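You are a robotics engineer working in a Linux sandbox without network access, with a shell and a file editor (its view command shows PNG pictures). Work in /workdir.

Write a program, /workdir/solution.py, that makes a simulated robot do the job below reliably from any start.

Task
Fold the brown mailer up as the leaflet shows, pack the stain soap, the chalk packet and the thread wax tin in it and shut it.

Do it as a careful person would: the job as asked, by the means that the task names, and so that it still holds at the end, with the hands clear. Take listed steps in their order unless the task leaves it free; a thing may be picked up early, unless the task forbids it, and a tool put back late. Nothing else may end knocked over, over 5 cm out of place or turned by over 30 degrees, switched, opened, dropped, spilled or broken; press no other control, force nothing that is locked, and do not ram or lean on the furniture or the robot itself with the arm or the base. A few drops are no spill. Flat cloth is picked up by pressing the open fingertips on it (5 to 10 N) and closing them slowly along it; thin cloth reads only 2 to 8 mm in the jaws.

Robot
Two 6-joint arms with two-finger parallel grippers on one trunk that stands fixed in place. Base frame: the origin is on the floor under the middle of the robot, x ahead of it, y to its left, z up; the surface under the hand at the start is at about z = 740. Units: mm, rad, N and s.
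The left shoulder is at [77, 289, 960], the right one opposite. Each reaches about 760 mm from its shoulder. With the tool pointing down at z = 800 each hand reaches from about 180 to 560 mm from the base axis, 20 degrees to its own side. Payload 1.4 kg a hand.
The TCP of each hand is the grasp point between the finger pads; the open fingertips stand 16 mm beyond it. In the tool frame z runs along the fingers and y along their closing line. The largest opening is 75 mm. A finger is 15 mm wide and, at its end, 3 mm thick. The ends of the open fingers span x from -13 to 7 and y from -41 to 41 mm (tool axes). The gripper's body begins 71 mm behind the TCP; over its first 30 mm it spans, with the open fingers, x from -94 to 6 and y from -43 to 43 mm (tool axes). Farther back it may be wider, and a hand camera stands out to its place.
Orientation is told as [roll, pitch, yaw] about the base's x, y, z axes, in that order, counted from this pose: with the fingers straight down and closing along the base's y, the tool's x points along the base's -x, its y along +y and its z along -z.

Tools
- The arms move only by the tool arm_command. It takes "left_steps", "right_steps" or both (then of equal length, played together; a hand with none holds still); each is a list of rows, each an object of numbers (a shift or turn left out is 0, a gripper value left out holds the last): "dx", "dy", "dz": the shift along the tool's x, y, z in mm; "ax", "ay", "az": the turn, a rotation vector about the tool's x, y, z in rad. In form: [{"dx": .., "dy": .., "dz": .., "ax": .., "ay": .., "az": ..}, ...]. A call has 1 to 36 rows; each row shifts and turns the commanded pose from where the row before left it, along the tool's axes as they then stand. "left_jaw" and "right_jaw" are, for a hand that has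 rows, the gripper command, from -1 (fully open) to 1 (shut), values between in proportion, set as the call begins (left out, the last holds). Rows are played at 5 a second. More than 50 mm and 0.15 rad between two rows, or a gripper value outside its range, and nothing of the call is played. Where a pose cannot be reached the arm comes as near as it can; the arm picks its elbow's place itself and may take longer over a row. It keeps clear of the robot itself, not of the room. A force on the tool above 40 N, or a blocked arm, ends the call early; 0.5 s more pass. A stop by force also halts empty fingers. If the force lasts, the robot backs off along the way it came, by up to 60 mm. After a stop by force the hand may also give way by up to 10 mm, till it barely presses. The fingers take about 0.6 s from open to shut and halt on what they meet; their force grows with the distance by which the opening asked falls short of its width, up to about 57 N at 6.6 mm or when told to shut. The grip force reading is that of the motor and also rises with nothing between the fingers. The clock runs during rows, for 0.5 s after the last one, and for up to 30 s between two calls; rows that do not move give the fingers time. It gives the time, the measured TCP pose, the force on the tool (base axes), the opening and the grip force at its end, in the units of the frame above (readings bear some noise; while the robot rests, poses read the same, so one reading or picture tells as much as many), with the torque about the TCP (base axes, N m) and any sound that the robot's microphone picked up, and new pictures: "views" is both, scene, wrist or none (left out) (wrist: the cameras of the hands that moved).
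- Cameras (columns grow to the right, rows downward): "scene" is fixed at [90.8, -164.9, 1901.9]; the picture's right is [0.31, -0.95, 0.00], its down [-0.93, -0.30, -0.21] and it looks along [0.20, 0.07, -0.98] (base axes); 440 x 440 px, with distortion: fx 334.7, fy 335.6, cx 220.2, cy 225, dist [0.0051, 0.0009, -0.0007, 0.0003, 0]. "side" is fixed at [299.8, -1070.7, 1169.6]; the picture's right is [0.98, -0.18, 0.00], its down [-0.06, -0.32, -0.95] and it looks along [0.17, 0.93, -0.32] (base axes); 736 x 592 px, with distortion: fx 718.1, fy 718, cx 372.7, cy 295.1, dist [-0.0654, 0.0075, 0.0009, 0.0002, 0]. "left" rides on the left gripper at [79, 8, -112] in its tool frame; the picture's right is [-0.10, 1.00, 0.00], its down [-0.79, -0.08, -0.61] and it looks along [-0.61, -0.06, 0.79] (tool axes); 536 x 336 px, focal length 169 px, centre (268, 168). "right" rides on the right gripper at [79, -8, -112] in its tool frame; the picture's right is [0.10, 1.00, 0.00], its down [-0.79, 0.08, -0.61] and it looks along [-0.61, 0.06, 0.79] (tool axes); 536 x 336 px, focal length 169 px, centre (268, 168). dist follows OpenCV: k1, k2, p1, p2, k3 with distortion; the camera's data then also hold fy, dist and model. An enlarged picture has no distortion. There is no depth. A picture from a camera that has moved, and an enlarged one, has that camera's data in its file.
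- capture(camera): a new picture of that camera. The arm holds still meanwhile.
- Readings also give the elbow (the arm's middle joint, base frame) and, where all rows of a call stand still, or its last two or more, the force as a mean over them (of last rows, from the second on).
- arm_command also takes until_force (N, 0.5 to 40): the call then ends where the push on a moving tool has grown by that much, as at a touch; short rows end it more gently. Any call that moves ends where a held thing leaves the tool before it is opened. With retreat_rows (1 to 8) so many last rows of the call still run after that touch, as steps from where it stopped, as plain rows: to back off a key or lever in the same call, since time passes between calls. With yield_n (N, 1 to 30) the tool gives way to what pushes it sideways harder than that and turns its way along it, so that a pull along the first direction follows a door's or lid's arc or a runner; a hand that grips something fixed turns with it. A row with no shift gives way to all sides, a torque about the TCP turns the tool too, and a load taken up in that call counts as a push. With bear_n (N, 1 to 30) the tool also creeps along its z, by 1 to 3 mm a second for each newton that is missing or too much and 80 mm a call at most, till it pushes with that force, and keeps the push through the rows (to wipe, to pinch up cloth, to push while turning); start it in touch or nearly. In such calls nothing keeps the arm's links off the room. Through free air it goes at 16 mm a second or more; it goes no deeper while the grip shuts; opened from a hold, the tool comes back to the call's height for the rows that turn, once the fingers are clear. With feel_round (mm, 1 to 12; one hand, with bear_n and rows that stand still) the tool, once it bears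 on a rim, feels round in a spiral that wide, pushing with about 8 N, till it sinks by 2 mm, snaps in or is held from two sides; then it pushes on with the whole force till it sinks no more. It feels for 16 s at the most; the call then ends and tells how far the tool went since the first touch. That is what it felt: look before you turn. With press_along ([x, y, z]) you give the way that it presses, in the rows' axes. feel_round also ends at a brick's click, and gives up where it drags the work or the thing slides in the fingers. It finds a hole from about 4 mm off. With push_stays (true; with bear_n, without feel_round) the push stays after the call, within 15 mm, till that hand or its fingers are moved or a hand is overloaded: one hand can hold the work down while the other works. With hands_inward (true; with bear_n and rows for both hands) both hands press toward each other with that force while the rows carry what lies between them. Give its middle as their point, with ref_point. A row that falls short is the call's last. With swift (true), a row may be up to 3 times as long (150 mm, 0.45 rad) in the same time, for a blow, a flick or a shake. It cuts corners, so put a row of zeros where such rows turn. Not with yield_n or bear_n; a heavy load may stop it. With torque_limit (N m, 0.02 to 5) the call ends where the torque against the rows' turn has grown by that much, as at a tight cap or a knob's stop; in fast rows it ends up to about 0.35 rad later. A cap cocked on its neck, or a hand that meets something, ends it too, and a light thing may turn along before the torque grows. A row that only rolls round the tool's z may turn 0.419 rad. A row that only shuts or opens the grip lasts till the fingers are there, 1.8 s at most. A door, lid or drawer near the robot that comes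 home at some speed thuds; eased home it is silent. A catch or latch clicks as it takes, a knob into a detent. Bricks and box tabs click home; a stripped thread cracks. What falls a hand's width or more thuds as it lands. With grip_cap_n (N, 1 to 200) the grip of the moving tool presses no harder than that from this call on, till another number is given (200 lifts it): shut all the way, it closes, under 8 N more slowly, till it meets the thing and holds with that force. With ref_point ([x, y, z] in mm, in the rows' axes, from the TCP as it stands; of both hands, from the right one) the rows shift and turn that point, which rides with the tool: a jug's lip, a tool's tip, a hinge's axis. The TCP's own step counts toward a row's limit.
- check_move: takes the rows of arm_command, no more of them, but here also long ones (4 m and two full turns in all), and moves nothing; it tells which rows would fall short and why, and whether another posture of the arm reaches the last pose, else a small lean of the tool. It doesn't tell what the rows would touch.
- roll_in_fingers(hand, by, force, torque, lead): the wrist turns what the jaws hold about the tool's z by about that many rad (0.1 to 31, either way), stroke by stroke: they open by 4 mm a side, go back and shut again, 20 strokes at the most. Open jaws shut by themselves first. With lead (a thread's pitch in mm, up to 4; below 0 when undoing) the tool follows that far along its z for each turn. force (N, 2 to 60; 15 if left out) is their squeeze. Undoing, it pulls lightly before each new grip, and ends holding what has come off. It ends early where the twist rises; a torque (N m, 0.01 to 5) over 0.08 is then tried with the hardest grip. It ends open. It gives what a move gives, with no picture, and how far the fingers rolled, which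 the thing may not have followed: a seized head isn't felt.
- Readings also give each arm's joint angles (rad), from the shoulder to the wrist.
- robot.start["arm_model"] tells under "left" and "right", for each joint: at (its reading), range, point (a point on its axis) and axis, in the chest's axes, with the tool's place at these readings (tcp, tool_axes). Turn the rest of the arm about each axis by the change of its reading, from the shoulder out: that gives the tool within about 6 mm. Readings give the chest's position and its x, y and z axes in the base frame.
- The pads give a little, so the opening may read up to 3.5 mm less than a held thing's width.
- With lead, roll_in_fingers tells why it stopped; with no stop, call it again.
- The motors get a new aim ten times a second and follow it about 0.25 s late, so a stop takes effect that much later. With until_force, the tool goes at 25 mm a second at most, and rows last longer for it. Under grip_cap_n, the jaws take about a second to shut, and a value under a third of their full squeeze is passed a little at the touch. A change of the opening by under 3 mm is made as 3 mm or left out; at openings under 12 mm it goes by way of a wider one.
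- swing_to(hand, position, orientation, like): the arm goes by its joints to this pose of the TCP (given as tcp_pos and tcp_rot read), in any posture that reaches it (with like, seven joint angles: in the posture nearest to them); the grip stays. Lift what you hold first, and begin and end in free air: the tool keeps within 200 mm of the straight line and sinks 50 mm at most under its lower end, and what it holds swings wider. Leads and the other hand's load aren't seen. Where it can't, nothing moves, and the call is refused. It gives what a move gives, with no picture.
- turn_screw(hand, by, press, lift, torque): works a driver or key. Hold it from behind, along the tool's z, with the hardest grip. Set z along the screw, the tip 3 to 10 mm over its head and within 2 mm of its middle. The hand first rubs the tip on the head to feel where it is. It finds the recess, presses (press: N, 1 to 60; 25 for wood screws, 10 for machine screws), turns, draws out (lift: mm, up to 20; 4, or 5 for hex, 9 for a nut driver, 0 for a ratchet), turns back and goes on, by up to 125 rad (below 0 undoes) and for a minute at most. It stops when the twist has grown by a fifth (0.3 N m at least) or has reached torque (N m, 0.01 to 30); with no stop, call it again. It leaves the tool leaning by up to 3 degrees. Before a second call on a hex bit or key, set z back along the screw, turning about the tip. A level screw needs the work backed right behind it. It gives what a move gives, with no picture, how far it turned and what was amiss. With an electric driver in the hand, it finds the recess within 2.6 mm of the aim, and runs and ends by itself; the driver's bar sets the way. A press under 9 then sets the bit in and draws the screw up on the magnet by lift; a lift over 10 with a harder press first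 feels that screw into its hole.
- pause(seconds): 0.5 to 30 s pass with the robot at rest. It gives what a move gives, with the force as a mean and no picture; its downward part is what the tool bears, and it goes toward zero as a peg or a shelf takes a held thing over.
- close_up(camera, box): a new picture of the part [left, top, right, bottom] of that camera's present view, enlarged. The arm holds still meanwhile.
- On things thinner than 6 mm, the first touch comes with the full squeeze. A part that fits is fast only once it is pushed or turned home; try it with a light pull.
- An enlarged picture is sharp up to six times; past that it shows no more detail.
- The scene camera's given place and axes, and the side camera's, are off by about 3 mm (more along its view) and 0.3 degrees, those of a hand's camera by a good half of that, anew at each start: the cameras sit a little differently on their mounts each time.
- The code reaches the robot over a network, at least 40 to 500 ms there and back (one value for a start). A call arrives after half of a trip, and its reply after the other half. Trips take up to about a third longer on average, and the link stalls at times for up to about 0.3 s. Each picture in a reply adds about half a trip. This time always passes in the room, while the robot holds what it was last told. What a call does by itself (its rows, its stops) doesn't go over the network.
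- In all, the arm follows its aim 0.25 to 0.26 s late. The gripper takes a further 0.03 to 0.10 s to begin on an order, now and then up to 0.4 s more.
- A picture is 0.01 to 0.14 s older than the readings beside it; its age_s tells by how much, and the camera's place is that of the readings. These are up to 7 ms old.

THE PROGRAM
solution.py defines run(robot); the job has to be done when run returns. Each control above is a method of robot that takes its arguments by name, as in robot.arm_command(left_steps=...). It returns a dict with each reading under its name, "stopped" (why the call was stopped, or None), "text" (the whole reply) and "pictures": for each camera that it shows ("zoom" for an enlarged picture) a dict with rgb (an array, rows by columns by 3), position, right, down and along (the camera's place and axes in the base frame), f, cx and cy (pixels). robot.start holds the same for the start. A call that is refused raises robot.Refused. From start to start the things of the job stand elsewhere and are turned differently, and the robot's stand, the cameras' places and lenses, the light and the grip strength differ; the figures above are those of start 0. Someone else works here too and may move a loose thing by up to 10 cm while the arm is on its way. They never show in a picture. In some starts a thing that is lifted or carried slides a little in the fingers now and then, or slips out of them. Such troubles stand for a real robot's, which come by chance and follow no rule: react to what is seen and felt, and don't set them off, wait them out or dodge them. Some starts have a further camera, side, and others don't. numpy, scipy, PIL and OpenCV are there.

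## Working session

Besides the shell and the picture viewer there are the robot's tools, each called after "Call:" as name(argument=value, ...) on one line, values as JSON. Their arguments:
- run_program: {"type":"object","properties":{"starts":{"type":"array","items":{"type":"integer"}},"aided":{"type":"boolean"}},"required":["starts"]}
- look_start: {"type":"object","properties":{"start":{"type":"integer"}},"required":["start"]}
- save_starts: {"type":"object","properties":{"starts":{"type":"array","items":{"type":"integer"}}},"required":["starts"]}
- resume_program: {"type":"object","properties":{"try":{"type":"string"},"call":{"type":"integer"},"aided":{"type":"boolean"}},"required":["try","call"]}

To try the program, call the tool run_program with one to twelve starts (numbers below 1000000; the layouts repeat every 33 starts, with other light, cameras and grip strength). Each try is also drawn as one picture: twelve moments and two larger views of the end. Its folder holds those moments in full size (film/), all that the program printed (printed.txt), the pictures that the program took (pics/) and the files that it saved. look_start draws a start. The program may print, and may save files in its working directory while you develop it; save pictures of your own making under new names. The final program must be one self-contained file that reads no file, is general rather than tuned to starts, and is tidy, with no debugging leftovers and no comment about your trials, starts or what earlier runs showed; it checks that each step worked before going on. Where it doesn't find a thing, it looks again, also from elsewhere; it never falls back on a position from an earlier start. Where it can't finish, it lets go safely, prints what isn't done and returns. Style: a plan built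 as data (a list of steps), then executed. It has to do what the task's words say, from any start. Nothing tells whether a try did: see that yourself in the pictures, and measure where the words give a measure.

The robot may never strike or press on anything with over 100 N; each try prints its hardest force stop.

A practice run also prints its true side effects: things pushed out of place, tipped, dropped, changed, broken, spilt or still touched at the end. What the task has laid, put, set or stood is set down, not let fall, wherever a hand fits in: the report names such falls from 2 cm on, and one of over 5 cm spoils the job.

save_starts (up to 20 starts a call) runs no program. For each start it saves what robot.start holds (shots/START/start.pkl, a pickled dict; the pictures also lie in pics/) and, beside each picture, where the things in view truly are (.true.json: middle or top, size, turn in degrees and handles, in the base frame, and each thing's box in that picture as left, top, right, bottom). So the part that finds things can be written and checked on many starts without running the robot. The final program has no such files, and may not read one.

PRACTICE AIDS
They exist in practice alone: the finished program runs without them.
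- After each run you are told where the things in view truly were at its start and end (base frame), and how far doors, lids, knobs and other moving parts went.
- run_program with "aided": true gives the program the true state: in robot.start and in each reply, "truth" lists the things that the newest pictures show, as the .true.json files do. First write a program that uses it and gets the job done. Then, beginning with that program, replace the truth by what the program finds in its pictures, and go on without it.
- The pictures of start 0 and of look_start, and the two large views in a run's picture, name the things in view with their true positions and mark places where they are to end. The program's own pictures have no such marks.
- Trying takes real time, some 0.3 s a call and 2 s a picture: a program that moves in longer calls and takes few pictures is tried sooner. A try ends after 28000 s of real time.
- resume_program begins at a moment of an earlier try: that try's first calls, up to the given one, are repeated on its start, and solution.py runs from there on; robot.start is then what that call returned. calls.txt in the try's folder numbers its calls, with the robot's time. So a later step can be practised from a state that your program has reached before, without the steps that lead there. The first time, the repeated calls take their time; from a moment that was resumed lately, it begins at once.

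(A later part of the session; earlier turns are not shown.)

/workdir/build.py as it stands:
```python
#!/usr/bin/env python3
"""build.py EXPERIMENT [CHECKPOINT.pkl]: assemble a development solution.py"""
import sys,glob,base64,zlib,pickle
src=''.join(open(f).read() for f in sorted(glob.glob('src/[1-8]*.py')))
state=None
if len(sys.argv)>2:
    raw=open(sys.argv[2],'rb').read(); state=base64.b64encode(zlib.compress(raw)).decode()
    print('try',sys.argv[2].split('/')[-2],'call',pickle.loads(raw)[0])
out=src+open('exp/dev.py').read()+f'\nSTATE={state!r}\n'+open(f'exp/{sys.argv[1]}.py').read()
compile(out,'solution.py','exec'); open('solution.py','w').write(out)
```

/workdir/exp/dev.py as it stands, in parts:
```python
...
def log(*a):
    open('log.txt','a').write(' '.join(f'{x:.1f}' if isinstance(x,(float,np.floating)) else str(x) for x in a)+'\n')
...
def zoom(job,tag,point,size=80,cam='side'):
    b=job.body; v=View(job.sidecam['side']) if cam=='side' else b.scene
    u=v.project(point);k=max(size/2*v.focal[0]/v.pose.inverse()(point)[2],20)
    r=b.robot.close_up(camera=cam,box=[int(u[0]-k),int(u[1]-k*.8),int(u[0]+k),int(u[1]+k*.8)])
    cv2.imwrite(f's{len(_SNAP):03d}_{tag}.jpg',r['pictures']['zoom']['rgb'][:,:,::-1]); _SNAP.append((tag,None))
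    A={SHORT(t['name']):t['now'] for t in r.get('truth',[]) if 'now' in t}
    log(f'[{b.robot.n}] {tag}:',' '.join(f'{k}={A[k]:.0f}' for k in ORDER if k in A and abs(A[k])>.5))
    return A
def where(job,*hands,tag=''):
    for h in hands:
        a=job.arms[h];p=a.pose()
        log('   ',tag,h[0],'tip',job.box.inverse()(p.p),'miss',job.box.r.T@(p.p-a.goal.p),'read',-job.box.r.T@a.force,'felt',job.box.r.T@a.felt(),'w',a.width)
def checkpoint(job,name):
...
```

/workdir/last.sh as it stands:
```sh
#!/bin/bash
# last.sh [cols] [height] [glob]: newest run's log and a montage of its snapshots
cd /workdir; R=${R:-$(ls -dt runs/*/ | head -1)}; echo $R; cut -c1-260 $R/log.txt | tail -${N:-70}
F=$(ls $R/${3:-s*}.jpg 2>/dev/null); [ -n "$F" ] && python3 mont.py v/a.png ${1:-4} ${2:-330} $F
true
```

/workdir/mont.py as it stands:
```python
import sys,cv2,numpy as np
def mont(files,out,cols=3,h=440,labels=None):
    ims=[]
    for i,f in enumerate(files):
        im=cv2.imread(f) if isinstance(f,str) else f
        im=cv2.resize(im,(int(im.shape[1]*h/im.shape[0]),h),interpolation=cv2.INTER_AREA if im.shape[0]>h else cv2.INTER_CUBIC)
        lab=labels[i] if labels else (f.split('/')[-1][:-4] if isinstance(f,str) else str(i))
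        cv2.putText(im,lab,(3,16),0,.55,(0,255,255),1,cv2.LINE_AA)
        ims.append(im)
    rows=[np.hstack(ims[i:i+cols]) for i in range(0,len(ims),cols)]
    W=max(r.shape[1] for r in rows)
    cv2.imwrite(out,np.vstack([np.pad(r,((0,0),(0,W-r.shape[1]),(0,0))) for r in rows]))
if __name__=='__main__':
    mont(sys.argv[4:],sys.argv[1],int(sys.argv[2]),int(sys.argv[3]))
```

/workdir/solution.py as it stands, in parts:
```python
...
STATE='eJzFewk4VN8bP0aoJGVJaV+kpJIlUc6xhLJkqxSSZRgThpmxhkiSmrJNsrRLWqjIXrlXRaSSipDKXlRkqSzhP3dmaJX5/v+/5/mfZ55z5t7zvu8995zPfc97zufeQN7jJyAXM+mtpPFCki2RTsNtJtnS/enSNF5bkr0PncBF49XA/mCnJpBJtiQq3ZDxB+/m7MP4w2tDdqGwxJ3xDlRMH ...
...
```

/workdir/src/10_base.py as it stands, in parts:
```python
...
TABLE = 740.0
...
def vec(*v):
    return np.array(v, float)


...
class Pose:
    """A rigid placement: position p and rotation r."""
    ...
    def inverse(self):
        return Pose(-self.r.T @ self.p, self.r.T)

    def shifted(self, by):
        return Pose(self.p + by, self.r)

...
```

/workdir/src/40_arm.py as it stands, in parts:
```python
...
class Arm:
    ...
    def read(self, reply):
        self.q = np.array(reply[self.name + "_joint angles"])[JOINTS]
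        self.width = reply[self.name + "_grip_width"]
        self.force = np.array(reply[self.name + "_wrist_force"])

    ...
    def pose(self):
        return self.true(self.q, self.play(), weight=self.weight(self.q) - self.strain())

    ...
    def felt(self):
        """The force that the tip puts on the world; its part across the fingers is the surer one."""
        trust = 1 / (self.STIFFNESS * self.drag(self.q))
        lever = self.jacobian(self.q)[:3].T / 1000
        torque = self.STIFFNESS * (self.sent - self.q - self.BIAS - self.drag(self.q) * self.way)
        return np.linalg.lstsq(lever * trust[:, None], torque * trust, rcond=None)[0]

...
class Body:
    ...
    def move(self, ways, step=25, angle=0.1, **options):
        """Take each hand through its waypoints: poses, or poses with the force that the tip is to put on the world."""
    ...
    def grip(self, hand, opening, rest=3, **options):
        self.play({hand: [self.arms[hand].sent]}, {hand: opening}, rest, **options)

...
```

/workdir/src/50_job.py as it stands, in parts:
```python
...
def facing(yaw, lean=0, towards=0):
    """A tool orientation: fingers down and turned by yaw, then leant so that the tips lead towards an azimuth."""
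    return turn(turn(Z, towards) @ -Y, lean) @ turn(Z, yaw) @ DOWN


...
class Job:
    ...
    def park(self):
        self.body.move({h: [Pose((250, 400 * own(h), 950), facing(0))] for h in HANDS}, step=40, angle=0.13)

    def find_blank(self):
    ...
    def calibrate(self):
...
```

View /workdir/v/a.png

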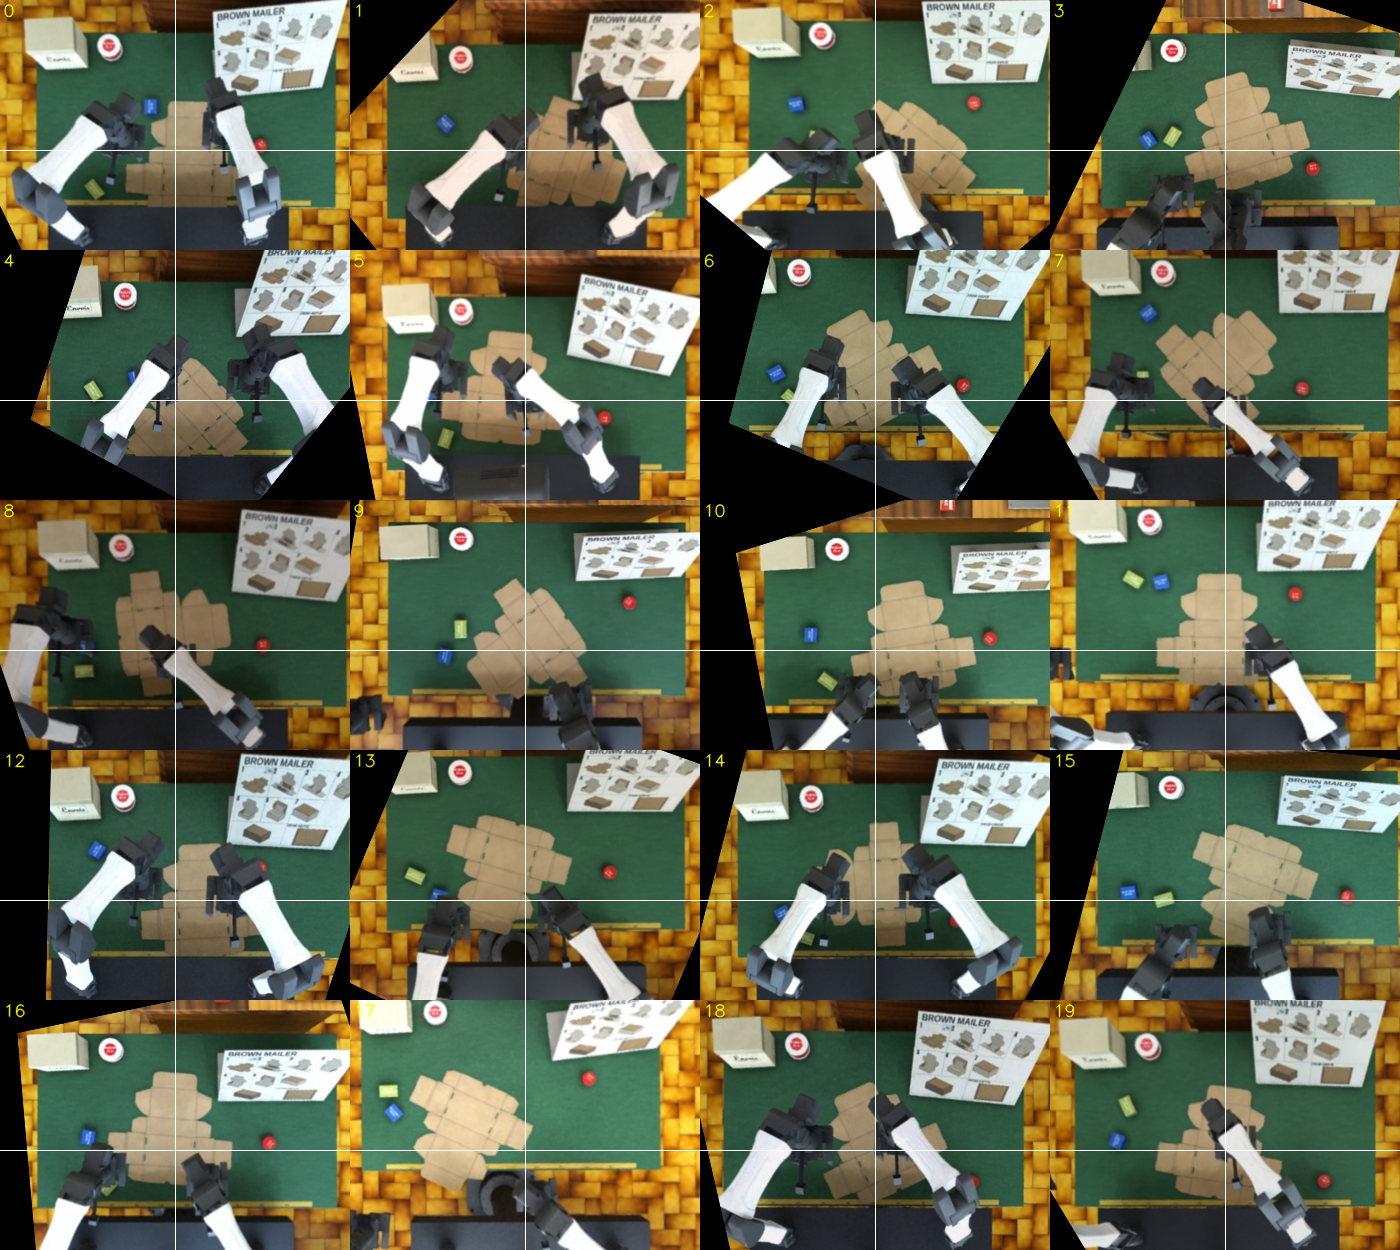

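```bash
cd /workdir && cat > exp/e8.py <<'EOF'
def catch(job,h,edge,inward,r,tool,gap=5,down=4,push=5):
    b=job.body;a=job.arms[h]; inv=Pose(-np.array(tool,float))
    now=lambda:a.pose()(tool)
    for attempt in range(2):
        start=Pose(edge-inward*(gap+2*attempt),r)*inv
        b.move({h:[start.shifted(Z*25),start.shifted(Z*8)]},step=10)
        b.move({h:[start,(start,-Z*down)]},step=3)
        p0=now(); g=(edge-p0)@inward
        goal=Pose(p0+inward*g,r)*inv
        b.move({h:[(Pose(p0,r)*inv,-Z*down+inward*1.5),(goal,-Z*down+inward*push*.6),(goal,-Z*down+inward*push)]},step=2,rest=1)
        p1=now(); log('  land',job.box.inverse()(p0),'catch',job.box.inverse()(p1),'felt',job.box.r.T@a.felt())
        if g>-1 and (p1-edge)@inward<6 and p1[2]-p0[2]<2: return p1
        b.move({h:[Pose(p1+Z*10,r)*inv]})
def experiment(job):
    b=job.body
    if not STATE:
        job.park(); job.find_blank(); log(job.box.p,job.box.yaw); job.calibrate(); checkpoint(job,'cal')
    def P(x,y,z,yaw,lean=0,tow=0,F=(0,0,0)): return Pose(job.box((x,y,z)),facing(yaw,lean,tow)),job.box.r@vec(*F)
    b.grip('left',0)
    b.move({'left':[P(-40,52,90,0,25,-70),P(-40,52,25,0,25,-70)]})
    b.move({'left':[P(-40,52,8,0,25,-70),P(-40,52,4,0,25,-70,F=(0,-3,-25))]},step=5); where(job,'left')
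    h='right';a_=job.arms[h]
    b.grip(h,30);tool=vec(0,-15,0);inv=Pose(-tool);X0=-40;yaw=job.box.yaw
    b.move({h:[P(X0,-200,120,0),P(X0,-140,60,0)]})
    def arc(a,rad,off,push=0,up=.5):
        t=np.radians(a);d=vec(0,-np.cos(t),np.sin(t));n=vec(0,-np.sin(t),-np.cos(t))
        return Pose(job.box(vec(X0,-61.5,z0+1.5)+rad*d+off*n),r)*inv,job.box.r@(-push*d-n*up)
    def tell(tag,size=200):
        q=job.box.inverse()(a_.pose()(tool));log('   tip',q,job.box.r.T@a_.felt())
        return zoom(job,tag,job.box((X0,-130+size*.3,size*.18)),size)
    for lean,push in ((6,9),(10,9),(20,7)):
        r=facing(yaw,lean,yaw+90)
        p=catch(job,h,job.box((X0,-130.5,0)),job.box.r@Y,r,tool,push=5,down=5)
        if p is None: continue
        R=-job.box.inverse()(p)[1]-61.5;z0=p[2]-TABLE
        b.move({h:[(Pose(p,r)*inv,job.box.r@vec(0,push,-4))]});tell('caught',80)
        for a in (4,8,14,22):
            b.move({h:[arc(a,R,1.5,push,2)]},step=2); A=tell(f'lift{a}',80)
            if A.get('front',9)<a/2-1: break
        b.move({h:[arc(a,R,1.5,0),arc(a,R+15,1.5,0)]},step=5)
        if tell('rel').get('front',9)>8: break
    else: return
    r=facing(yaw,10,yaw+90)
    for a in (45,60,90,110,130):
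        path=[arc(t,np.interp(t,(10,60,90),(67,60,55)),2,0,1.5) for t in np.arange(a%10+10,a+1,10)]
        if a==110: b.move({'left':[P(-40,52,4,0,25,-70),P(-40,52,30,0,25,-70),P(-150,40,30,0,25,-70),P(-150,40,4,0,25,-70),P(-150,40,4,0,25,-70,F=(0,0,-20))]})
        b.move({h:[arc(3,85,2,0),arc(3,69,2,0)]+path},step=8); tell(f'at{a}')
        b.move({h:path[::-1]+[arc(15,85,5,0)]},step=10); tell(f'rel{a}')
    for i in range(2):
        b.robot.pause(seconds=20);tell('later')
EOF
./build.py e8; sed -i 's/^                log(h, agree.*//; s/^            log(h, arm.errors.*//' src/50_job.py; ./build.py e8
```

```text
(no output)
```

Call:
run_program(starts=[14], aided=true)

```text
start 14: the program ran to its end; ended at 130 s after 71 calls; force stops 0; side effects: order box is still touched; picture: runs/022_start14/film.png
truly, at the start (base frame, mm): brown mailer middle [464.0, -52.0, 741.0], turned 4.0 degrees; stain soap middle [251.0, 278.0, 749.0], turned -108.0 degrees; brown mailer inside top [464.0, -48.0, 743.0], turned 4.0 degrees; chalk packet middle [346.0, 364.0, 748.0], turned -63.0 degrees; thread wax tin middle [315.0, -324.0, 748.0], turned 17.0 degrees; brown mailer left lid wing middle [334.0, 131.0, 741.0], turned to 0.0 degrees (shut 90.0, open 0.0); brown mailer left front ear middle [343.0, -154.0, 741.0], turned to -0.0 degrees (shut 90.0, open 0.0); brown mailer left back ear middle [331.0, 35.0, 741.0], turned to 0.0 degrees (shut 90.0, open 0.0); brown mailer left wall top middle [288.0, -63.0, 741.0], turned to 0.0 degrees (shut 90.0, open 0.0); brown mailer left outer wall middle [326.0, -60.0, 741.0], turned to 0.0 degrees (shut 90.0, open 0.0); brown mailer left inner wall middle [251.0, -65.0, 741.0], turned to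 0.0 degrees (shut 90.0, open 0.0); brown mailer lid middle [452.0, 138.0, 741.0], turned to -0.0 degrees (shut 90.0, open 0.0); brown mailer tuck flap middle [446.0, 229.0, 741.0], turned to -0.0 degrees (shut 90.0, open 0.0); brown mailer back wall middle [458.0, 44.0, 741.0], turned to -0.0 degrees (shut 90.0, open 0.0); brown mailer front wall middle [470.0, -147.0, 741.0], turned to 0.0 degrees (shut 90.0, open 0.0); brown mailer right lid wing middle [570.0, 146.0, 741.0], turned to 0.0 degrees (shut 90.0, open 0.0)
truly, at the end (base frame, mm): brown mailer middle [464.0, -52.0, 742.0], turned 4.0 degrees; stain soap middle [251.0, 278.0, 749.0], turned -108.0 degrees; brown mailer inside top [464.0, -48.0, 743.0], turned 4.0 degrees; chalk packet middle [346.0, 364.0, 748.0], turned -63.0 degrees; thread wax tin middle [315.0, -324.0, 748.0], turned 17.0 degrees; brown mailer back wall middle [458.0, 44.0, 741.0], turned to 0.1 degrees (shut 90.0, open 0.0); brown mailer front wall middle [470.0, -148.0, 742.0], turned to 0.9 degrees (shut 90.0, open 0.0); brown mailer left back ear middle [331.0, 34.0, 742.0], turned to 0.1 degrees (shut 90.0, open 0.0); brown mailer left front ear middle [343.0, -155.0, 742.0], turned to -0.1 degrees (shut 90.0, open 0.0); brown mailer left outer wall middle [326.0, -61.0, 742.0], turned to 0.4 degrees (shut 90.0, open 0.0); brown mailer lid middle [452.0, 138.0, 742.0], turned to 0.2 degrees (shut 90.0, open 0.0); brown mailer left wall top middle [289.0, -63.0, 742.0], turned to -0.0 degrees (shut 90.0, open 0.0); brown mailer left lid wing middle [334.0, 131.0, 742.0], turned to 0.0 degrees (shut 90.0, open 0.0); brown mailer right back ear middle [585.0, 51.0, 742.0], turned to 0.0 degrees (shut 90.0, open 0.0); brown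 mailer right front ear middle [598.0, -138.0, 742.0], turned to -0.1 degrees (shut 90.0, open 0.0); brown mailer left inner wall middle [251.0, -66.0, 742.0], turned to -0.0 degrees (shut 90.0, open 0.0)
truly, parts that move: brown mailer left lid wing turns from 90 (shut) to 0 (open) degrees: 0 at the start, 0 to 0 on the way, 0 at the end; brown mailer left front ear turns from 90 (shut) to 0 (open) degrees: -0 at the start, -0.1 to -0 on the way, -0.1 at the end; brown mailer left back ear turns from 90 (shut) to 0 (open) degrees: 0 at the start, 0 to 0.1 on the way, 0.1 at the end; brown mailer left wall top turns from 90 (shut) to 0 (open) degrees: 0 at the start, 0 to 0 on the way, -0 at the end; brown mailer left outer wall turns from 90 (shut) to 0 (open) degrees: 0 at the start, 0 to 0.6 on the way, 0.4 at the end; brown mailer left inner wall turns from 90 (shut) to 0 (open) degrees: 0 at the start, 0 to 0 on the way, -0 at the end; brown mailer lid turns from 90 (shut) to 0 (open) degrees: -0 at the start, -0 to 0.2 on the way, 0.2 at the end; brown mailer tuck flap turns from 90 (shut) to 0 (open) degrees: -0 at the start, -0 to -0 on the way, -0 at the end
```

```bash
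cd /workdir && ./last.sh 6 200
```

```text
runs/022_start14/
[460.5 -52.  740. ] 3.7
checkpoint cal at call 33
     l tip [-45.   56.    0.8] miss [-5.   4.  -3.2] read [ -1.2  -4.8 -27. ] felt [ -0.2  -3.  -25.4] w 0.0
  land [ -40.4 -138.8    0.1] catch [ -39.9 -134.5    0.3] felt [-0.3  5.5 -6. ]
   tip [ -39.4 -132.4   -0. ] [ 0.1  8.2 -3. ]
[43] caught: 
   tip [ -38.6 -132.6    5.4] [0.  8.3 2.4]
[45] lift4: front=2 back=1
   tip [ -39.2 -132.2    8.6] [-0.1  8.4  2.1]
[47] lift8: front=2 back=2
   tip [ -41.1 -146.8   12. ] [ 0.2 -0.1  1.6]
[49] rel: front=1
  land [ -41.8 -134.2    0.7] catch [ -41.9 -131.4   -0.2] felt [-0.2  4.7 -4. ]
   tip [ -41.5 -132.6   -0.4] [ 0.2  8.4 -1.3]
[54] caught: front=1
   tip [ -40.7 -132.8    3.3] [0.3 8.5 4.4]
[56] lift4: front=2 back=1
   tip [ -40.7 -132.2    7. ] [0.1 8.5 3.9]
[58] lift8: front=2 back=2
   tip [ -41.4 -143.9   11.4] [ 0.1 -0.2  2.3]
[60] rel: front=1
  land [ -41.  -135.9    0.8] catch [ -40.3 -131.2    0.8] felt [-0.3  4.7 -4.8]
   tip [ -39.7 -132.2    0.3] [-0.2  6.5 -2.7]
[65] caught: front=1
   tip [ -38.6 -133.     6.2] [-0.1  6.8  2.7]
[67] lift4: front=2 back=2
   tip [ -39.9 -132.2    9.1] [-0.1  6.8  2.3]
[69] lift8: front=3 back=2 Louter=1
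   tip [ -39.3 -142.3   12.5] [-0.3 -0.4  1.2]
[71] rel: front=1
```

View /workdir/v/a.png

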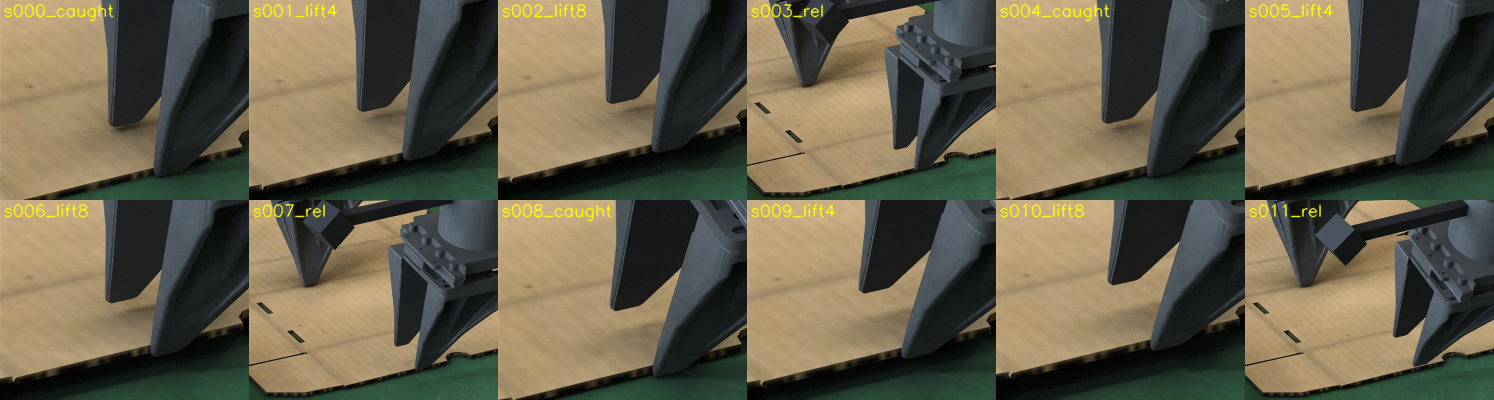

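```bash
cd /workdir && sed -i 's/P(-40,52,/P(-40,22,/g; s/if A.get(.front.,9)<a\/2-1: break/if job.box.inverse()(a_.pose()(tool))[1]>-61.5-R*np.cos(np.radians(a))+8: break/' exp/e8.py && ./build.py e8 runs/022_start14/ck_cal.pkl
```

```text
try 022_start14 call 33
```

Call:
resume_program(try="022_start14", call=33, aided=true)

```text
start 14: the program ran to its end; ended at 142 s after 48 calls; force stops 0; side effects: order box is still touched; picture: runs/023_start14/film.png
truly, at the start (base frame, mm): brown mailer middle [464.0, -52.0, 741.0], turned 4.0 degrees; stain soap middle [251.0, 278.0, 749.0], turned -108.0 degrees; brown mailer inside top [464.0, -48.0, 743.0], turned 4.0 degrees; chalk packet middle [346.0, 364.0, 748.0], turned -63.0 degrees; thread wax tin middle [315.0, -324.0, 748.0], turned 17.0 degrees; brown mailer left lid wing middle [334.0, 131.0, 741.0], turned to 0.0 degrees (shut 90.0, open 0.0); brown mailer left front ear middle [343.0, -154.0, 741.0], turned to -0.0 degrees (shut 90.0, open 0.0); brown mailer left back ear middle [331.0, 35.0, 741.0], turned to 0.0 degrees (shut 90.0, open 0.0); brown mailer left wall top middle [288.0, -63.0, 741.0], turned to 0.0 degrees (shut 90.0, open 0.0); brown mailer left outer wall middle [326.0, -60.0, 741.0], turned to 0.0 degrees (shut 90.0, open 0.0); brown mailer left inner wall middle [251.0, -65.0, 741.0], turned to 0.0 degrees (shut 90.0, open 0.0); brown mailer lid middle [452.0, 138.0, 741.0], turned to -0.0 degrees (shut 90.0, open 0.0); brown mailer tuck flap middle [446.0, 229.0, 741.0], turned to -0.0 degrees (shut 90.0, open 0.0); brown mailer back wall middle [458.0, 44.0, 741.0], turned to -0.0 degrees (shut 90.0, open 0.0); brown mailer front wall middle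 [470.0, -147.0, 741.0], turned to 0.0 degrees (shut 90.0, open 0.0); brown mailer right lid wing middle [570.0, 146.0, 741.0], turned to 0.0 degrees (shut 90.0, open 0.0)
truly, at the end (base frame, mm): brown mailer middle [464.0, -52.0, 741.0], turned 4.0 degrees; stain soap middle [251.0, 278.0, 749.0], turned -108.0 degrees; brown mailer inside top [464.0, -48.0, 743.0], turned 4.0 degrees; chalk packet middle [346.0, 364.0, 748.0], turned -63.0 degrees; thread wax tin middle [315.0, -324.0, 748.0], turned 17.0 degrees; brown mailer front wall middle [470.0, -148.0, 742.0], turned to 0.0 degrees (shut 90.0, open 0.0); brown mailer back wall middle [458.0, 44.0, 741.0], turned to 0.0 degrees (shut 90.0, open 0.0); brown mailer left outer wall middle [326.0, -61.0, 742.0], turned to 0.0 degrees (shut 90.0, open 0.0); brown mailer left front ear middle [343.0, -155.0, 741.0], turned to 0.0 degrees (shut 90.0, open 0.0); brown mailer left back ear middle [331.0, 34.0, 742.0], turned to 0.0 degrees (shut 90.0, open 0.0); brown mailer left wall top middle [288.0, -63.0, 742.0], turned to -0.0 degrees (shut 90.0, open 0.0); brown mailer lid middle [452.0, 138.0, 742.0], turned to -0.0 degrees (shut 90.0, open 0.0); brown mailer right front ear middle [597.0, -138.0, 742.0], turned to 0.0 degrees (shut 90.0, open 0.0); brown mailer left inner wall middle [251.0, -65.0, 742.0], turned to -0.0 degrees (shut 90.0, open 0.0); brown mailer left lid wing middle [334.0, 131.0, 742.0], turned to 0.0 degrees (shut 90.0, open 0.0); brown mailer right back ear middle [585.0, 51.0, 742.0], turned to 0.0 degrees (shut 90.0, open 0.0)
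truly, parts that move: brown mailer left lid wing turns from 90 (shut) to 0 (open) degrees: 0 at the start, 0 to 0 on the way, 0 at the end; brown mailer left front ear turns from 90 (shut) to 0 (open) degrees: -0 at the start, -0 to -0 on the way, 0 at the end; brown mailer left back ear turns from 90 (shut) to 0 (open) degrees: 0 at the start, 0 to 0 on the way, 0 at the end; brown mailer left wall top turns from 90 (shut) to 0 (open) degrees: 0 at the start, 0 to 0 on the way, -0 at the end; brown mailer left outer wall turns from 90 (shut) to 0 (open) degrees: 0 at the start, 0 to 0 on the way, 0 at the end; brown mailer left inner wall turns from 90 (shut) to 0 (open) degrees: 0 at the start, 0 to 0 on the way, -0 at the end; brown mailer lid turns from 90 (shut) to 0 (open) degrees: -0 at the start, -0 to -0 on the way, -0 at the end; brown mailer tuck flap turns from 90 (shut) to 0 (open) degrees: -0 at the start, -0 to -0 on the way, -0 at the end
```

```bash
cd /workdir && ./last.sh 6 200
```

```text
runs/023_start14/
     l tip [-44.4  25.6   0.4] miss [-4.4  3.6 -3.6] read [ -1.   -3.8 -27.2] felt [ -0.2  -2.9 -25.3] w 0.0
  land [ -40.  -139.1    0.2] catch [ -40.4 -138.1    0.1] felt [-0.5  6.3 -7.3]
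   tip [ -40.  -132.6   -0.1] [ 0.   7.7 -2.8]
[43] caught: 
   tip [ -40.  -132.5    3.7] [-0.1  7.6  3.1]
[45] lift4: front=4
   tip [ -39.6 -132.4    8.2] [-0.1  7.8  1.8]
[47] lift8: front=7
   tip [ -39.3 -131.7   11.4] [-0.6  7.9  1.5]
[49] lift14: front=10
   tip [ -39.8 -130.2   16.6] [-1.   8.1  0.6]
[51] lift22: front=14
   tip [ -40.4 -143.2   34.1] [ 0.2 -0.4  2.8]
[53] rel: 
  land [ -41.8 -134.3    0.2] catch [ -40.9 -131.2    0.5] felt [-0.1  4.5 -3.3]
   tip [ -40.9 -132.2   -0.2] [ 0.1  8.2 -0.5]
[58] caught: 
   tip [ -40.5 -133.     3.7] [0.2 8.5 4.7]
[60] lift4: front=4
   tip [ -40.1 -132.8    6.3] [-0.1  8.5  4.6]
[62] lift8: front=5
   tip [ -40.1 -131.6   11.4] [-0.1  8.7  2.8]
[64] lift14: front=10
   tip [ -40.7 -130.3   15.4] [-0.6  8.9  1.7]
[66] lift22: front=13
   tip [ -39.2 -137.2   34.1] [ 0.1 -0.3  1.9]
[68] rel: 
  land [ -40.9 -136.1    1.1] catch [ -39.9 -131.1    0.9] felt [-0.3  4.5 -4.2]
   tip [ -39.8 -131.8    0.3] [-0.2  6.3 -2.4]
[73] caught: 
   tip [ -40.3 -132.7    5. ] [0.1 6.7 2.8]
[75] lift4: front=5
   tip [ -39.9 -132.5    8.4] [0.  6.9 2.1]
[77] lift8: front=7
   tip [ -40.8 -101.5   23.5] [0.4 1.1 2.4]
[79] lift14: 
   tip [ -36.2 -139.6   23.9] [-0.1 -0.4  1. ]
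[81] rel: 
```

View /workdir/v/a.png

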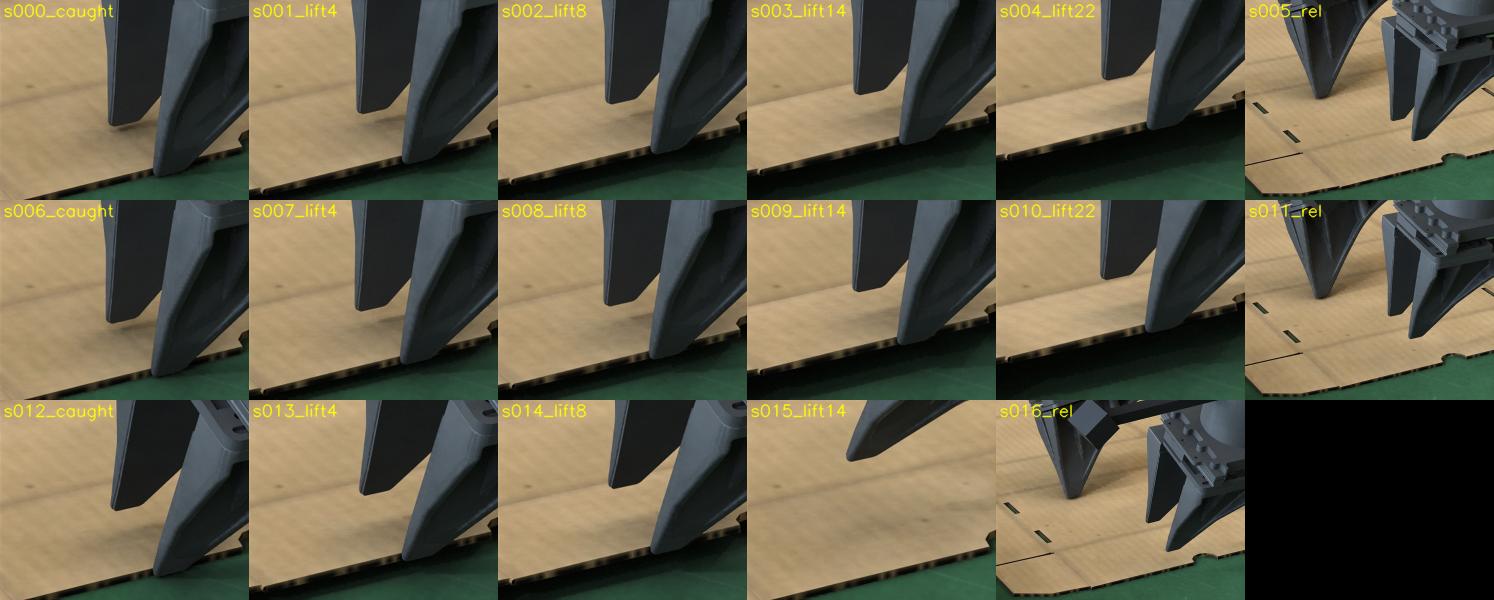

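```bash
cd /workdir && python3 - <<'EOF'
s=open('exp/e8.py').read()
s=s[:s.index("    for lean,push in")]
s=s.replace("log('   tip',q,job.box.r.T@a_.felt())","f=job.box.r.T@a_.felt();log('   tip',q,f,'M %.2f'%((f[1]*(q[2]-1.5)-f[2]*(q[1]+61.5))/1000))")
s+='''    r=facing(yaw,6,yaw+90);R=70.5;z0=0
    def lift():
        p=catch(job,h,job.box((X0,-130.5,0)),job.box.r@Y,r,tool,push=5,down=4,gap=4)
        b.move({h:[(Pose(job.box((X0,-131,0)),r)*inv,job.box.r@vec(0,9,-4))]})
        b.move({h:[arc(4,R,1.5,9,2),arc(14,R,1.5,9,3),arc(30,R,1.5,7,4)]},step=2); tell('lift30')
    lift()
    b.move({h:[arc(45,R,1.5,5,4)]},step=3); tell('lift45')
    b.move({h:[arc(45,R,1.5,0,1),arc(20,R,1.5,0,0),arc(5,R+10,1.5,0)]},step=5)
    if tell('rel45').get('front',0)<5: lift()
    else: b.move({h:[arc(1,85,2,0),arc(1,69,2,0),arc(30,R-3,2,2,3)]},step=5);tell('again')
    for a in (60,90,110,130):
        path=[arc(t,np.interp(t,(10,60,90),(67,60,55)),2,0,4) for t in np.arange(30,a+1,10)]
        if a==110: b.move({'left':[P(-40,22,4,0,25,-70),P(-40,22,30,0,25,-70),P(-170,40,30,0,25,-70),P(-170,40,4,0,25,-70),P(-170,40,4,0,25,-70,F=(0,0,-25))]})
        b.move({h:path},step=8); tell(f'at{a}')
        b.move({h:[p[0] for p in path[::-1]]+[arc(5,69,2,0,0)]},step=10); tell(f'rel{a}')
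    for i in range(2):
        b.robot.pause(seconds=20);tell('later')
'''
open('exp/e8.py','w').write(s)
EOF
./build.py e8 runs/022_start14/ck_cal.pkl
```

```text
try 022_start14 call 33
```

Call:
resume_program(try="022_start14", call=33, aided=true)

```text
start 14: the program ran to its end; ended at 130 s after 26 calls; force stops 0; side effects: order box left roll is still touched; picture: runs/024_start14/film.png
truly, at the start (base frame, mm): brown mailer middle [464.0, -52.0, 741.0], turned 4.0 degrees; stain soap middle [251.0, 278.0, 749.0], turned -108.0 degrees; brown mailer inside top [464.0, -48.0, 743.0], turned 4.0 degrees; chalk packet middle [346.0, 364.0, 748.0], turned -63.0 degrees; thread wax tin middle [315.0, -324.0, 748.0], turned 17.0 degrees; brown mailer left lid wing middle [334.0, 131.0, 741.0], turned to 0.0 degrees (shut 90.0, open 0.0); brown mailer left front ear middle [343.0, -154.0, 741.0], turned to -0.0 degrees (shut 90.0, open 0.0); brown mailer left back ear middle [331.0, 35.0, 741.0], turned to 0.0 degrees (shut 90.0, open 0.0); brown mailer left wall top middle [288.0, -63.0, 741.0], turned to 0.0 degrees (shut 90.0, open 0.0); brown mailer left outer wall middle [326.0, -60.0, 741.0], turned to 0.0 degrees (shut 90.0, open 0.0); brown mailer left inner wall middle [251.0, -65.0, 741.0], turned to 0.0 degrees (shut 90.0, open 0.0); brown mailer lid middle [452.0, 138.0, 741.0], turned to -0.0 degrees (shut 90.0, open 0.0); brown mailer tuck flap middle [446.0, 229.0, 741.0], turned to -0.0 degrees (shut 90.0, open 0.0); brown mailer back wall middle [458.0, 44.0, 741.0], turned to -0.0 degrees (shut 90.0, open 0.0); brown mailer front wall middle [470.0, -147.0, 741.0], turned to 0.0 degrees (shut 90.0, open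 0.0); brown mailer right lid wing middle [570.0, 146.0, 741.0], turned to 0.0 degrees (shut 90.0, open 0.0)
truly, at the end (base frame, mm): brown mailer middle [464.0, -52.0, 742.0], turned 4.0 degrees; stain soap middle [251.0, 278.0, 749.0], turned -108.0 degrees; brown mailer inside top [464.0, -48.0, 743.0], turned 4.0 degrees; chalk packet middle [346.0, 364.0, 748.0], turned -63.0 degrees; thread wax tin middle [315.0, -324.0, 748.0], turned 17.0 degrees; brown mailer front wall middle [470.0, -148.0, 744.0], turned to 3.5 degrees (shut 90.0, open 0.0); brown mailer left wall top middle [289.0, -64.0, 741.0], turned to -0.4 degrees (shut 90.0, open 0.0); brown mailer left back ear middle [331.0, 34.0, 742.0], turned to 0.0 degrees (shut 90.0, open 0.0); brown mailer left outer wall middle [326.0, -61.0, 742.0], turned to -0.0 degrees (shut 90.0, open 0.0); brown mailer left inner wall middle [251.0, -66.0, 741.0], turned to 0.4 degrees (shut 90.0, open 0.0); brown mailer left front ear middle [343.0, -155.0, 744.0], turned to 0.0 degrees (shut 90.0, open 0.0); brown mailer left lid wing middle [334.0, 131.0, 742.0], turned to 0.0 degrees (shut 90.0, open 0.0); brown mailer right front ear middle [597.0, -138.0, 744.0], turned to -0.0 degrees (shut 90.0, open 0.0); brown mailer back wall middle [458.0, 44.0, 741.0], turned to 0.0 degrees (shut 90.0, open 0.0); brown mailer right outer wall middle [602.0, -43.0, 742.0], turned to 0.0 degrees (shut 90.0, open 0.0); brown mailer lid middle [452.0, 138.0, 742.0], turned to -0.0 degrees (shut 90.0, open 0.0)
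truly, parts that move: brown mailer left lid wing turns from 90 (shut) to 0 (open) degrees: 0 at the start, 0 to 0 on the way, 0 at the end; brown mailer left front ear turns from 90 (shut) to 0 (open) degrees: -0 at the start, -0 to -0 on the way, 0 at the end; brown mailer left back ear turns from 90 (shut) to 0 (open) degrees: 0 at the start, 0 to 0 on the way, 0 at the end; brown mailer left wall top turns from 90 (shut) to 0 (open) degrees: 0 at the start, -0.4 to 0 on the way, -0.4 at the end; brown mailer left outer wall turns from 90 (shut) to 0 (open) degrees: 0 at the start, 0 to 0 on the way, -0 at the end; brown mailer left inner wall turns from 90 (shut) to 0 (open) degrees: 0 at the start, 0 to 0.4 on the way, 0.4 at the end; brown mailer lid turns from 90 (shut) to 0 (open) degrees: -0 at the start, -0 to -0 on the way, -0 at the end; brown mailer tuck flap turns from 90 (shut) to 0 (open) degrees: -0 at the start, -0 to -0 on the way, -0 at the end
```

```bash
cd /workdir && ./last.sh 5 220
```

```text
runs/024_start14/
     l tip [-43.9  26.    0.5] miss [-3.9  4.  -3.5] read [ -0.8  -3.9 -27.5] felt [ -0.3  -3.2 -26. ] w 0.0
  land [ -40.1 -137.8   -0.1] catch [ -39.1 -133.3    0.5] felt [-0.4  5.3 -4.8]
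   tip [ -38.9 -125.4   30.1] [-0.7  8.1  1. ] M 0.30
[44] lift30: front=6
   tip [-36.5 -77.4  52.3] [-0.4  0.6 -1.7] M 0.01
[46] lift45: front=6
   tip [ -40.1 -139.3   10.3] [ 0.3 -0.1  0.8] M 0.06
[48] rel45: front=6
   tip [ -36.6 -103.5   37.2] [-0.3  0.2  0.3] M 0.02
[50] again: front=7
   tip [-35.3 -73.2  60.6] [-0.3  0.3 -0.5] M 0.01
[52] at60: front=7
   tip [ -44.1 -129.2    8. ] [ 0.7 -0.1  1.6] M 0.11
[54] rel60: front=4
   tip [-37.4 -42.5  60.7] [-0.4  0.4 -0.3] M 0.03
[56] at90: front=5
   tip [ -42.6 -129.5    7.8] [0.5 0.  1.1] M 0.07
[58] rel90: front=4
   note 59 ["left hand out of reach, approached as far as the arm can: row 21 (row 21: the arm would meet the robot's body; short by 6.0 mm and 0.017 rad)"]
Traceback (most recent call last):
  File "solution.py", line 670, in run
    try: experiment(job)
         ~~~~~~~~~~^^^^^
  File "solution.py", line 716, in experiment
    if a==110: b.move({'left':[P(-40,22,4,0,25,-70),P(-40,22,30,0,25,-70),P(-170,40,30,0,25,-70),P(-170,40,4,0,25,-70),P(-170,40,4,0,25,-70,F=(0,0,-25))]})
               ~~~~~~^^^^^^^^^^^^^^^^^^^^^^^^^^^^^^^^^^^^^^^^^^^^^^^^^^^^^^^^^^^^^^^^^^^^^^^^^^^^^^^^^^^^^^^^^^^^^^^^^^^^^^^^^^^^^^^^^^^^^^^^^^^^^^^^^^^^^^
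  File "solution.py", line 503, in move
    self.play(commands, **options)
    ~~~~~~~~~^^^^^^^^^^^^^^^^^^^^^
  File "solution.py", line 474, in play
    raise Failed(f"the arm was stopped: {self.reply['stopped'] or [k + str(v) for k, v in self.reply.items() if 'as far as' in k]}")
<run_path>.Failed: the arm was stopped: ["left hand out of reach, approached as far as the arm canrow 21 (row 21: the arm would meet the robot's body; short by 6.0 mm and 0.017 rad)"]
```

View /workdir/v/a.png

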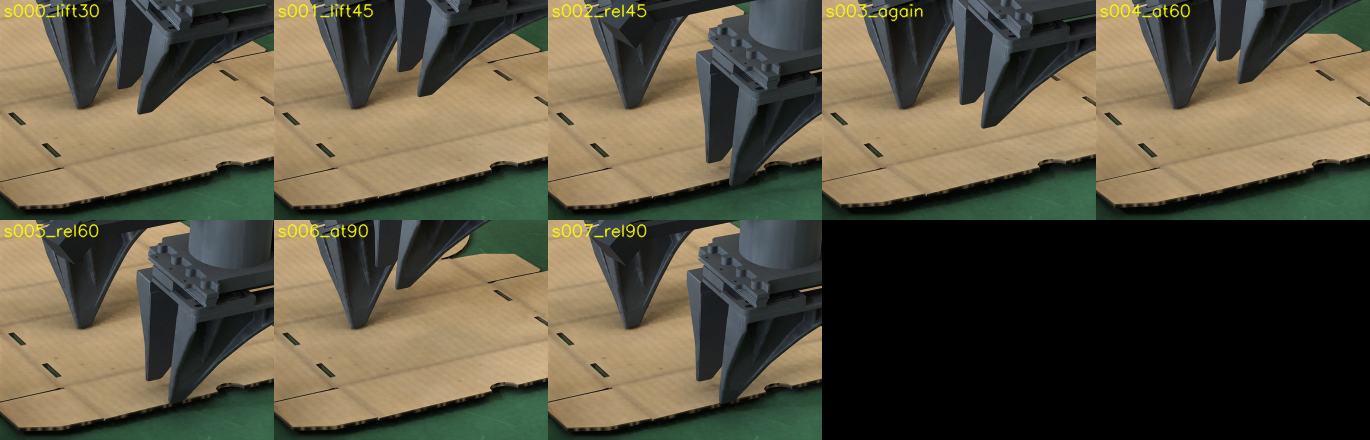

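```bash
cd /workdir && python3 - <<'EOF'
s=open('exp/e8.py').read()
s=s[:s.index("    lift()\n")]
s=s.replace("; tell('lift30')","\n        b.move({h:[arc(30,R,1.5,0,0),arc(5,R+10,1.5,0)]},step=8);tell('set')")
s+='''    lift()
    r=facing(yaw,25,yaw+90)
    def under(a,F=4.5,pre=3,s=8):
        t=np.radians(a);d=vec(0,-np.cos(t),np.sin(t));n=vec(0,-np.sin(t),-np.cos(t))
        e=vec(X0,-61.5,1.5)+69*d+1.5*n
        f=job.box.r.T@r[:,2]
        p=e+f*s if a<=65 else e-d*s
        p[2]=max(p[2],0)
        return Pose(job.box(p),r)*inv,job.box.r@(-pre*d-n*F)
    b.move({h:[(Pose(job.box((X0,-138,0)),r)*inv,-Z*2),under(6,0,1),under(8,1.5,5),under(20,4,5),under(35,4.5,3)]},step=3);tell('under')
    for a in (45,60,90,110,130):
        path=[under(t,4.5,max(0,3-(t-35)/10),8+max(0,min(t,90)-60)/5) for t in np.arange(40+a%10,a+1,10)]
        if a==110: b.move({'left':[P(-40,22,4,0,25,-70),P(-40,22,30,0,25,-70),P(-120,30,30,0,10,-90),P(-120,30,4,0,10,-90),P(-120,30,4,0,10,-90,F=(0,0,-25))]})
        b.move({h:path},step=8); tell(f'at{a}')
        b.move({h:[p[0] for p in path[::-1]]+[under(a/3,0,0)]},step=10); tell(f'rel{a}')
    for i in range(2):
        b.robot.pause(seconds=20);tell('later')
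'''
open('exp/e8.py','w').write(s)
EOF
./build.py e8 runs/022_start14/ck_cal.pkl
```

```text
try 022_start14 call 33
```

Call:
resume_program(try="022_start14", call=33, aided=true)

```text
start 14: the program ran to its end; ended at 135 s after 28 calls; force stops 0; side effects: order box front is still touched; order box left side is still touched; picture: runs/025_start14/film.png
truly, at the start (base frame, mm): brown mailer middle [464.0, -52.0, 741.0], turned 4.0 degrees; stain soap middle [251.0, 278.0, 749.0], turned -108.0 degrees; brown mailer inside top [464.0, -48.0, 743.0], turned 4.0 degrees; chalk packet middle [346.0, 364.0, 748.0], turned -63.0 degrees; thread wax tin middle [315.0, -324.0, 748.0], turned 17.0 degrees; brown mailer left lid wing middle [334.0, 131.0, 741.0], turned to 0.0 degrees (shut 90.0, open 0.0); brown mailer left front ear middle [343.0, -154.0, 741.0], turned to -0.0 degrees (shut 90.0, open 0.0); brown mailer left back ear middle [331.0, 35.0, 741.0], turned to 0.0 degrees (shut 90.0, open 0.0); brown mailer left wall top middle [288.0, -63.0, 741.0], turned to 0.0 degrees (shut 90.0, open 0.0); brown mailer left outer wall middle [326.0, -60.0, 741.0], turned to 0.0 degrees (shut 90.0, open 0.0); brown mailer left inner wall middle [251.0, -65.0, 741.0], turned to 0.0 degrees (shut 90.0, open 0.0); brown mailer lid middle [452.0, 138.0, 741.0], turned to -0.0 degrees (shut 90.0, open 0.0); brown mailer tuck flap middle [446.0, 229.0, 741.0], turned to -0.0 degrees (shut 90.0, open 0.0); brown mailer back wall middle [458.0, 44.0, 741.0], turned to -0.0 degrees (shut 90.0, open 0.0); brown mailer front wall middle [470.0, -147.0, 741.0], turned to 0.0 degrees (shut 90.0, open 0.0); brown mailer right lid wing middle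 [570.0, 146.0, 741.0], turned to 0.0 degrees (shut 90.0, open 0.0)
truly, at the end (base frame, mm): brown mailer middle [464.0, -52.0, 742.0], turned 4.0 degrees; stain soap middle [251.0, 278.0, 749.0], turned -108.0 degrees; brown mailer inside top [464.0, -48.0, 744.0], turned 4.0 degrees; chalk packet middle [346.0, 364.0, 748.0], turned -63.0 degrees; thread wax tin middle [315.0, -324.0, 748.0], turned 17.0 degrees; brown mailer left outer wall middle [326.0, -61.0, 741.0], turned to 0.5 degrees (shut 90.0, open 0.0); brown mailer left back ear middle [331.0, 34.0, 742.0], turned to 1.4 degrees (shut 90.0, open 0.0); brown mailer front wall middle [467.0, -108.0, 776.0], turned to 99.9 degrees (shut 90.0, open 0.0); brown mailer left wall top middle [289.0, -64.0, 741.0], turned to 0.3 degrees (shut 90.0, open 0.0); brown mailer left front ear middle [340.0, -116.0, 774.0], turned to 0.0 degrees (shut 90.0, open 0.0); brown mailer left inner wall middle [251.0, -66.0, 742.0], turned to -0.0 degrees (shut 90.0, open 0.0); brown mailer back wall middle [458.0, 44.0, 742.0], turned to 0.0 degrees (shut 90.0, open 0.0); brown mailer left lid wing middle [334.0, 131.0, 742.0], turned to 1.2 degrees (shut 90.0, open 0.0); brown mailer right front ear middle [595.0, -100.0, 776.0], turned to -0.0 degrees (shut 90.0, open 0.0); brown mailer lid middle [452.0, 138.0, 742.0], turned to -0.0 degrees (shut 90.0, open 0.0); brown mailer right outer wall middle [602.0, -43.0, 743.0], turned to -0.0 degrees (shut 90.0, open 0.0)
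truly, parts that move: brown mailer left lid wing turns from 90 (shut) to 0 (open) degrees: 0 at the start, 0 to 1.2 on the way, 1.2 at the end; brown mailer left front ear turns from 90 (shut) to 0 (open) degrees: -0 at the start, -0 to -0 on the way, 0 at the end; brown mailer left back ear turns from 90 (shut) to 0 (open) degrees: 0 at the start, 0 to 1.4 on the way, 1.4 at the end; brown mailer left wall top turns from 90 (shut) to 0 (open) degrees: 0 at the start, 0 to 0.3 on the way, 0.3 at the end; brown mailer left outer wall turns from 90 (shut) to 0 (open) degrees: 0 at the start, 0 to 0.5 on the way, 0.5 at the end; brown mailer left inner wall turns from 90 (shut) to 0 (open) degrees: 0 at the start, 0 to 0 on the way, -0 at the end; brown mailer lid turns from 90 (shut) to 0 (open) degrees: -0 at the start, -0 to -0 on the way, -0 at the end; brown mailer tuck flap turns from 90 (shut) to 0 (open) degrees: -0 at the start, -0 to -0 on the way, -0 at the end
```

```bash
cd /workdir && ./last.sh 5 220
```

```text
runs/025_start14/
     l tip [-43.9  26.    0.5] miss [-3.9  4.  -3.5] read [ -0.8  -3.9 -27.5] felt [ -0.3  -3.2 -26. ] w 0.0
  land [ -40.1 -137.8   -0.1] catch [ -39.1 -133.3    0.5] felt [-0.4  5.3 -4.8]
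   tip [ -40.8 -140.1   10. ] [0.1 0.  1. ] M 0.08
[45] set: front=6
   tip [ -41.9 -121.7   30. ] [-0.4  6.6 -0.1] M 0.18
[47] under: front=30
   tip [ -41.6 -112.5   42.7] [0.1 5.8 0.1] M 0.25
[49] at45: front=43
   tip [ -42.6 -127.5   10.5] [ 0.8 -0.5  4.5] M 0.29
[51] rel45: front=20
   tip [-43.4 -92.4  50.4] [-0.2  3.4  2. ] M 0.23
[53] at60: front=62
   tip [ -41.4 -124.9   17. ] [ 0.5 -0.3  3.2] M 0.20
[55] rel60: front=30
   tip [-43.7 -60.2  56.9] [-0.2  4.4 -2. ] M 0.25
[57] at90: front=93
   tip [ -41.1 -119.4   28.5] [ 0.2 -0.3  2.3] M 0.13
[59] rel90: front=47
   note 61 ['right hand out of reach, approached as far as the arm can: row 15 (row 15: the arm would meet the other arm; short by 5.0 mm and 0.0 rad)']
Traceback (most recent call last):
  File "solution.py", line 670, in run
    try: experiment(job)
         ~~~~~~~~~~^^^^^
  File "solution.py", line 723, in experiment
    b.move({h:path},step=8); tell(f'at{a}')
    ~~~~~~^^^^^^^^^^^^^^^^^
  File "solution.py", line 503, in move
    self.play(commands, **options)
    ~~~~~~~~~^^^^^^^^^^^^^^^^^^^^^
  File "solution.py", line 474, in play
    raise Failed(f"the arm was stopped: {self.reply['stopped'] or [k + str(v) for k, v in self.reply.items() if 'as far as' in k]}")
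<run_path>.Failed: the arm was stopped: ['right hand out of reach, approached as far as the arm canrow 15 (row 15: the arm would meet the other arm; short by 5.0 mm and 0.0 rad)']
```

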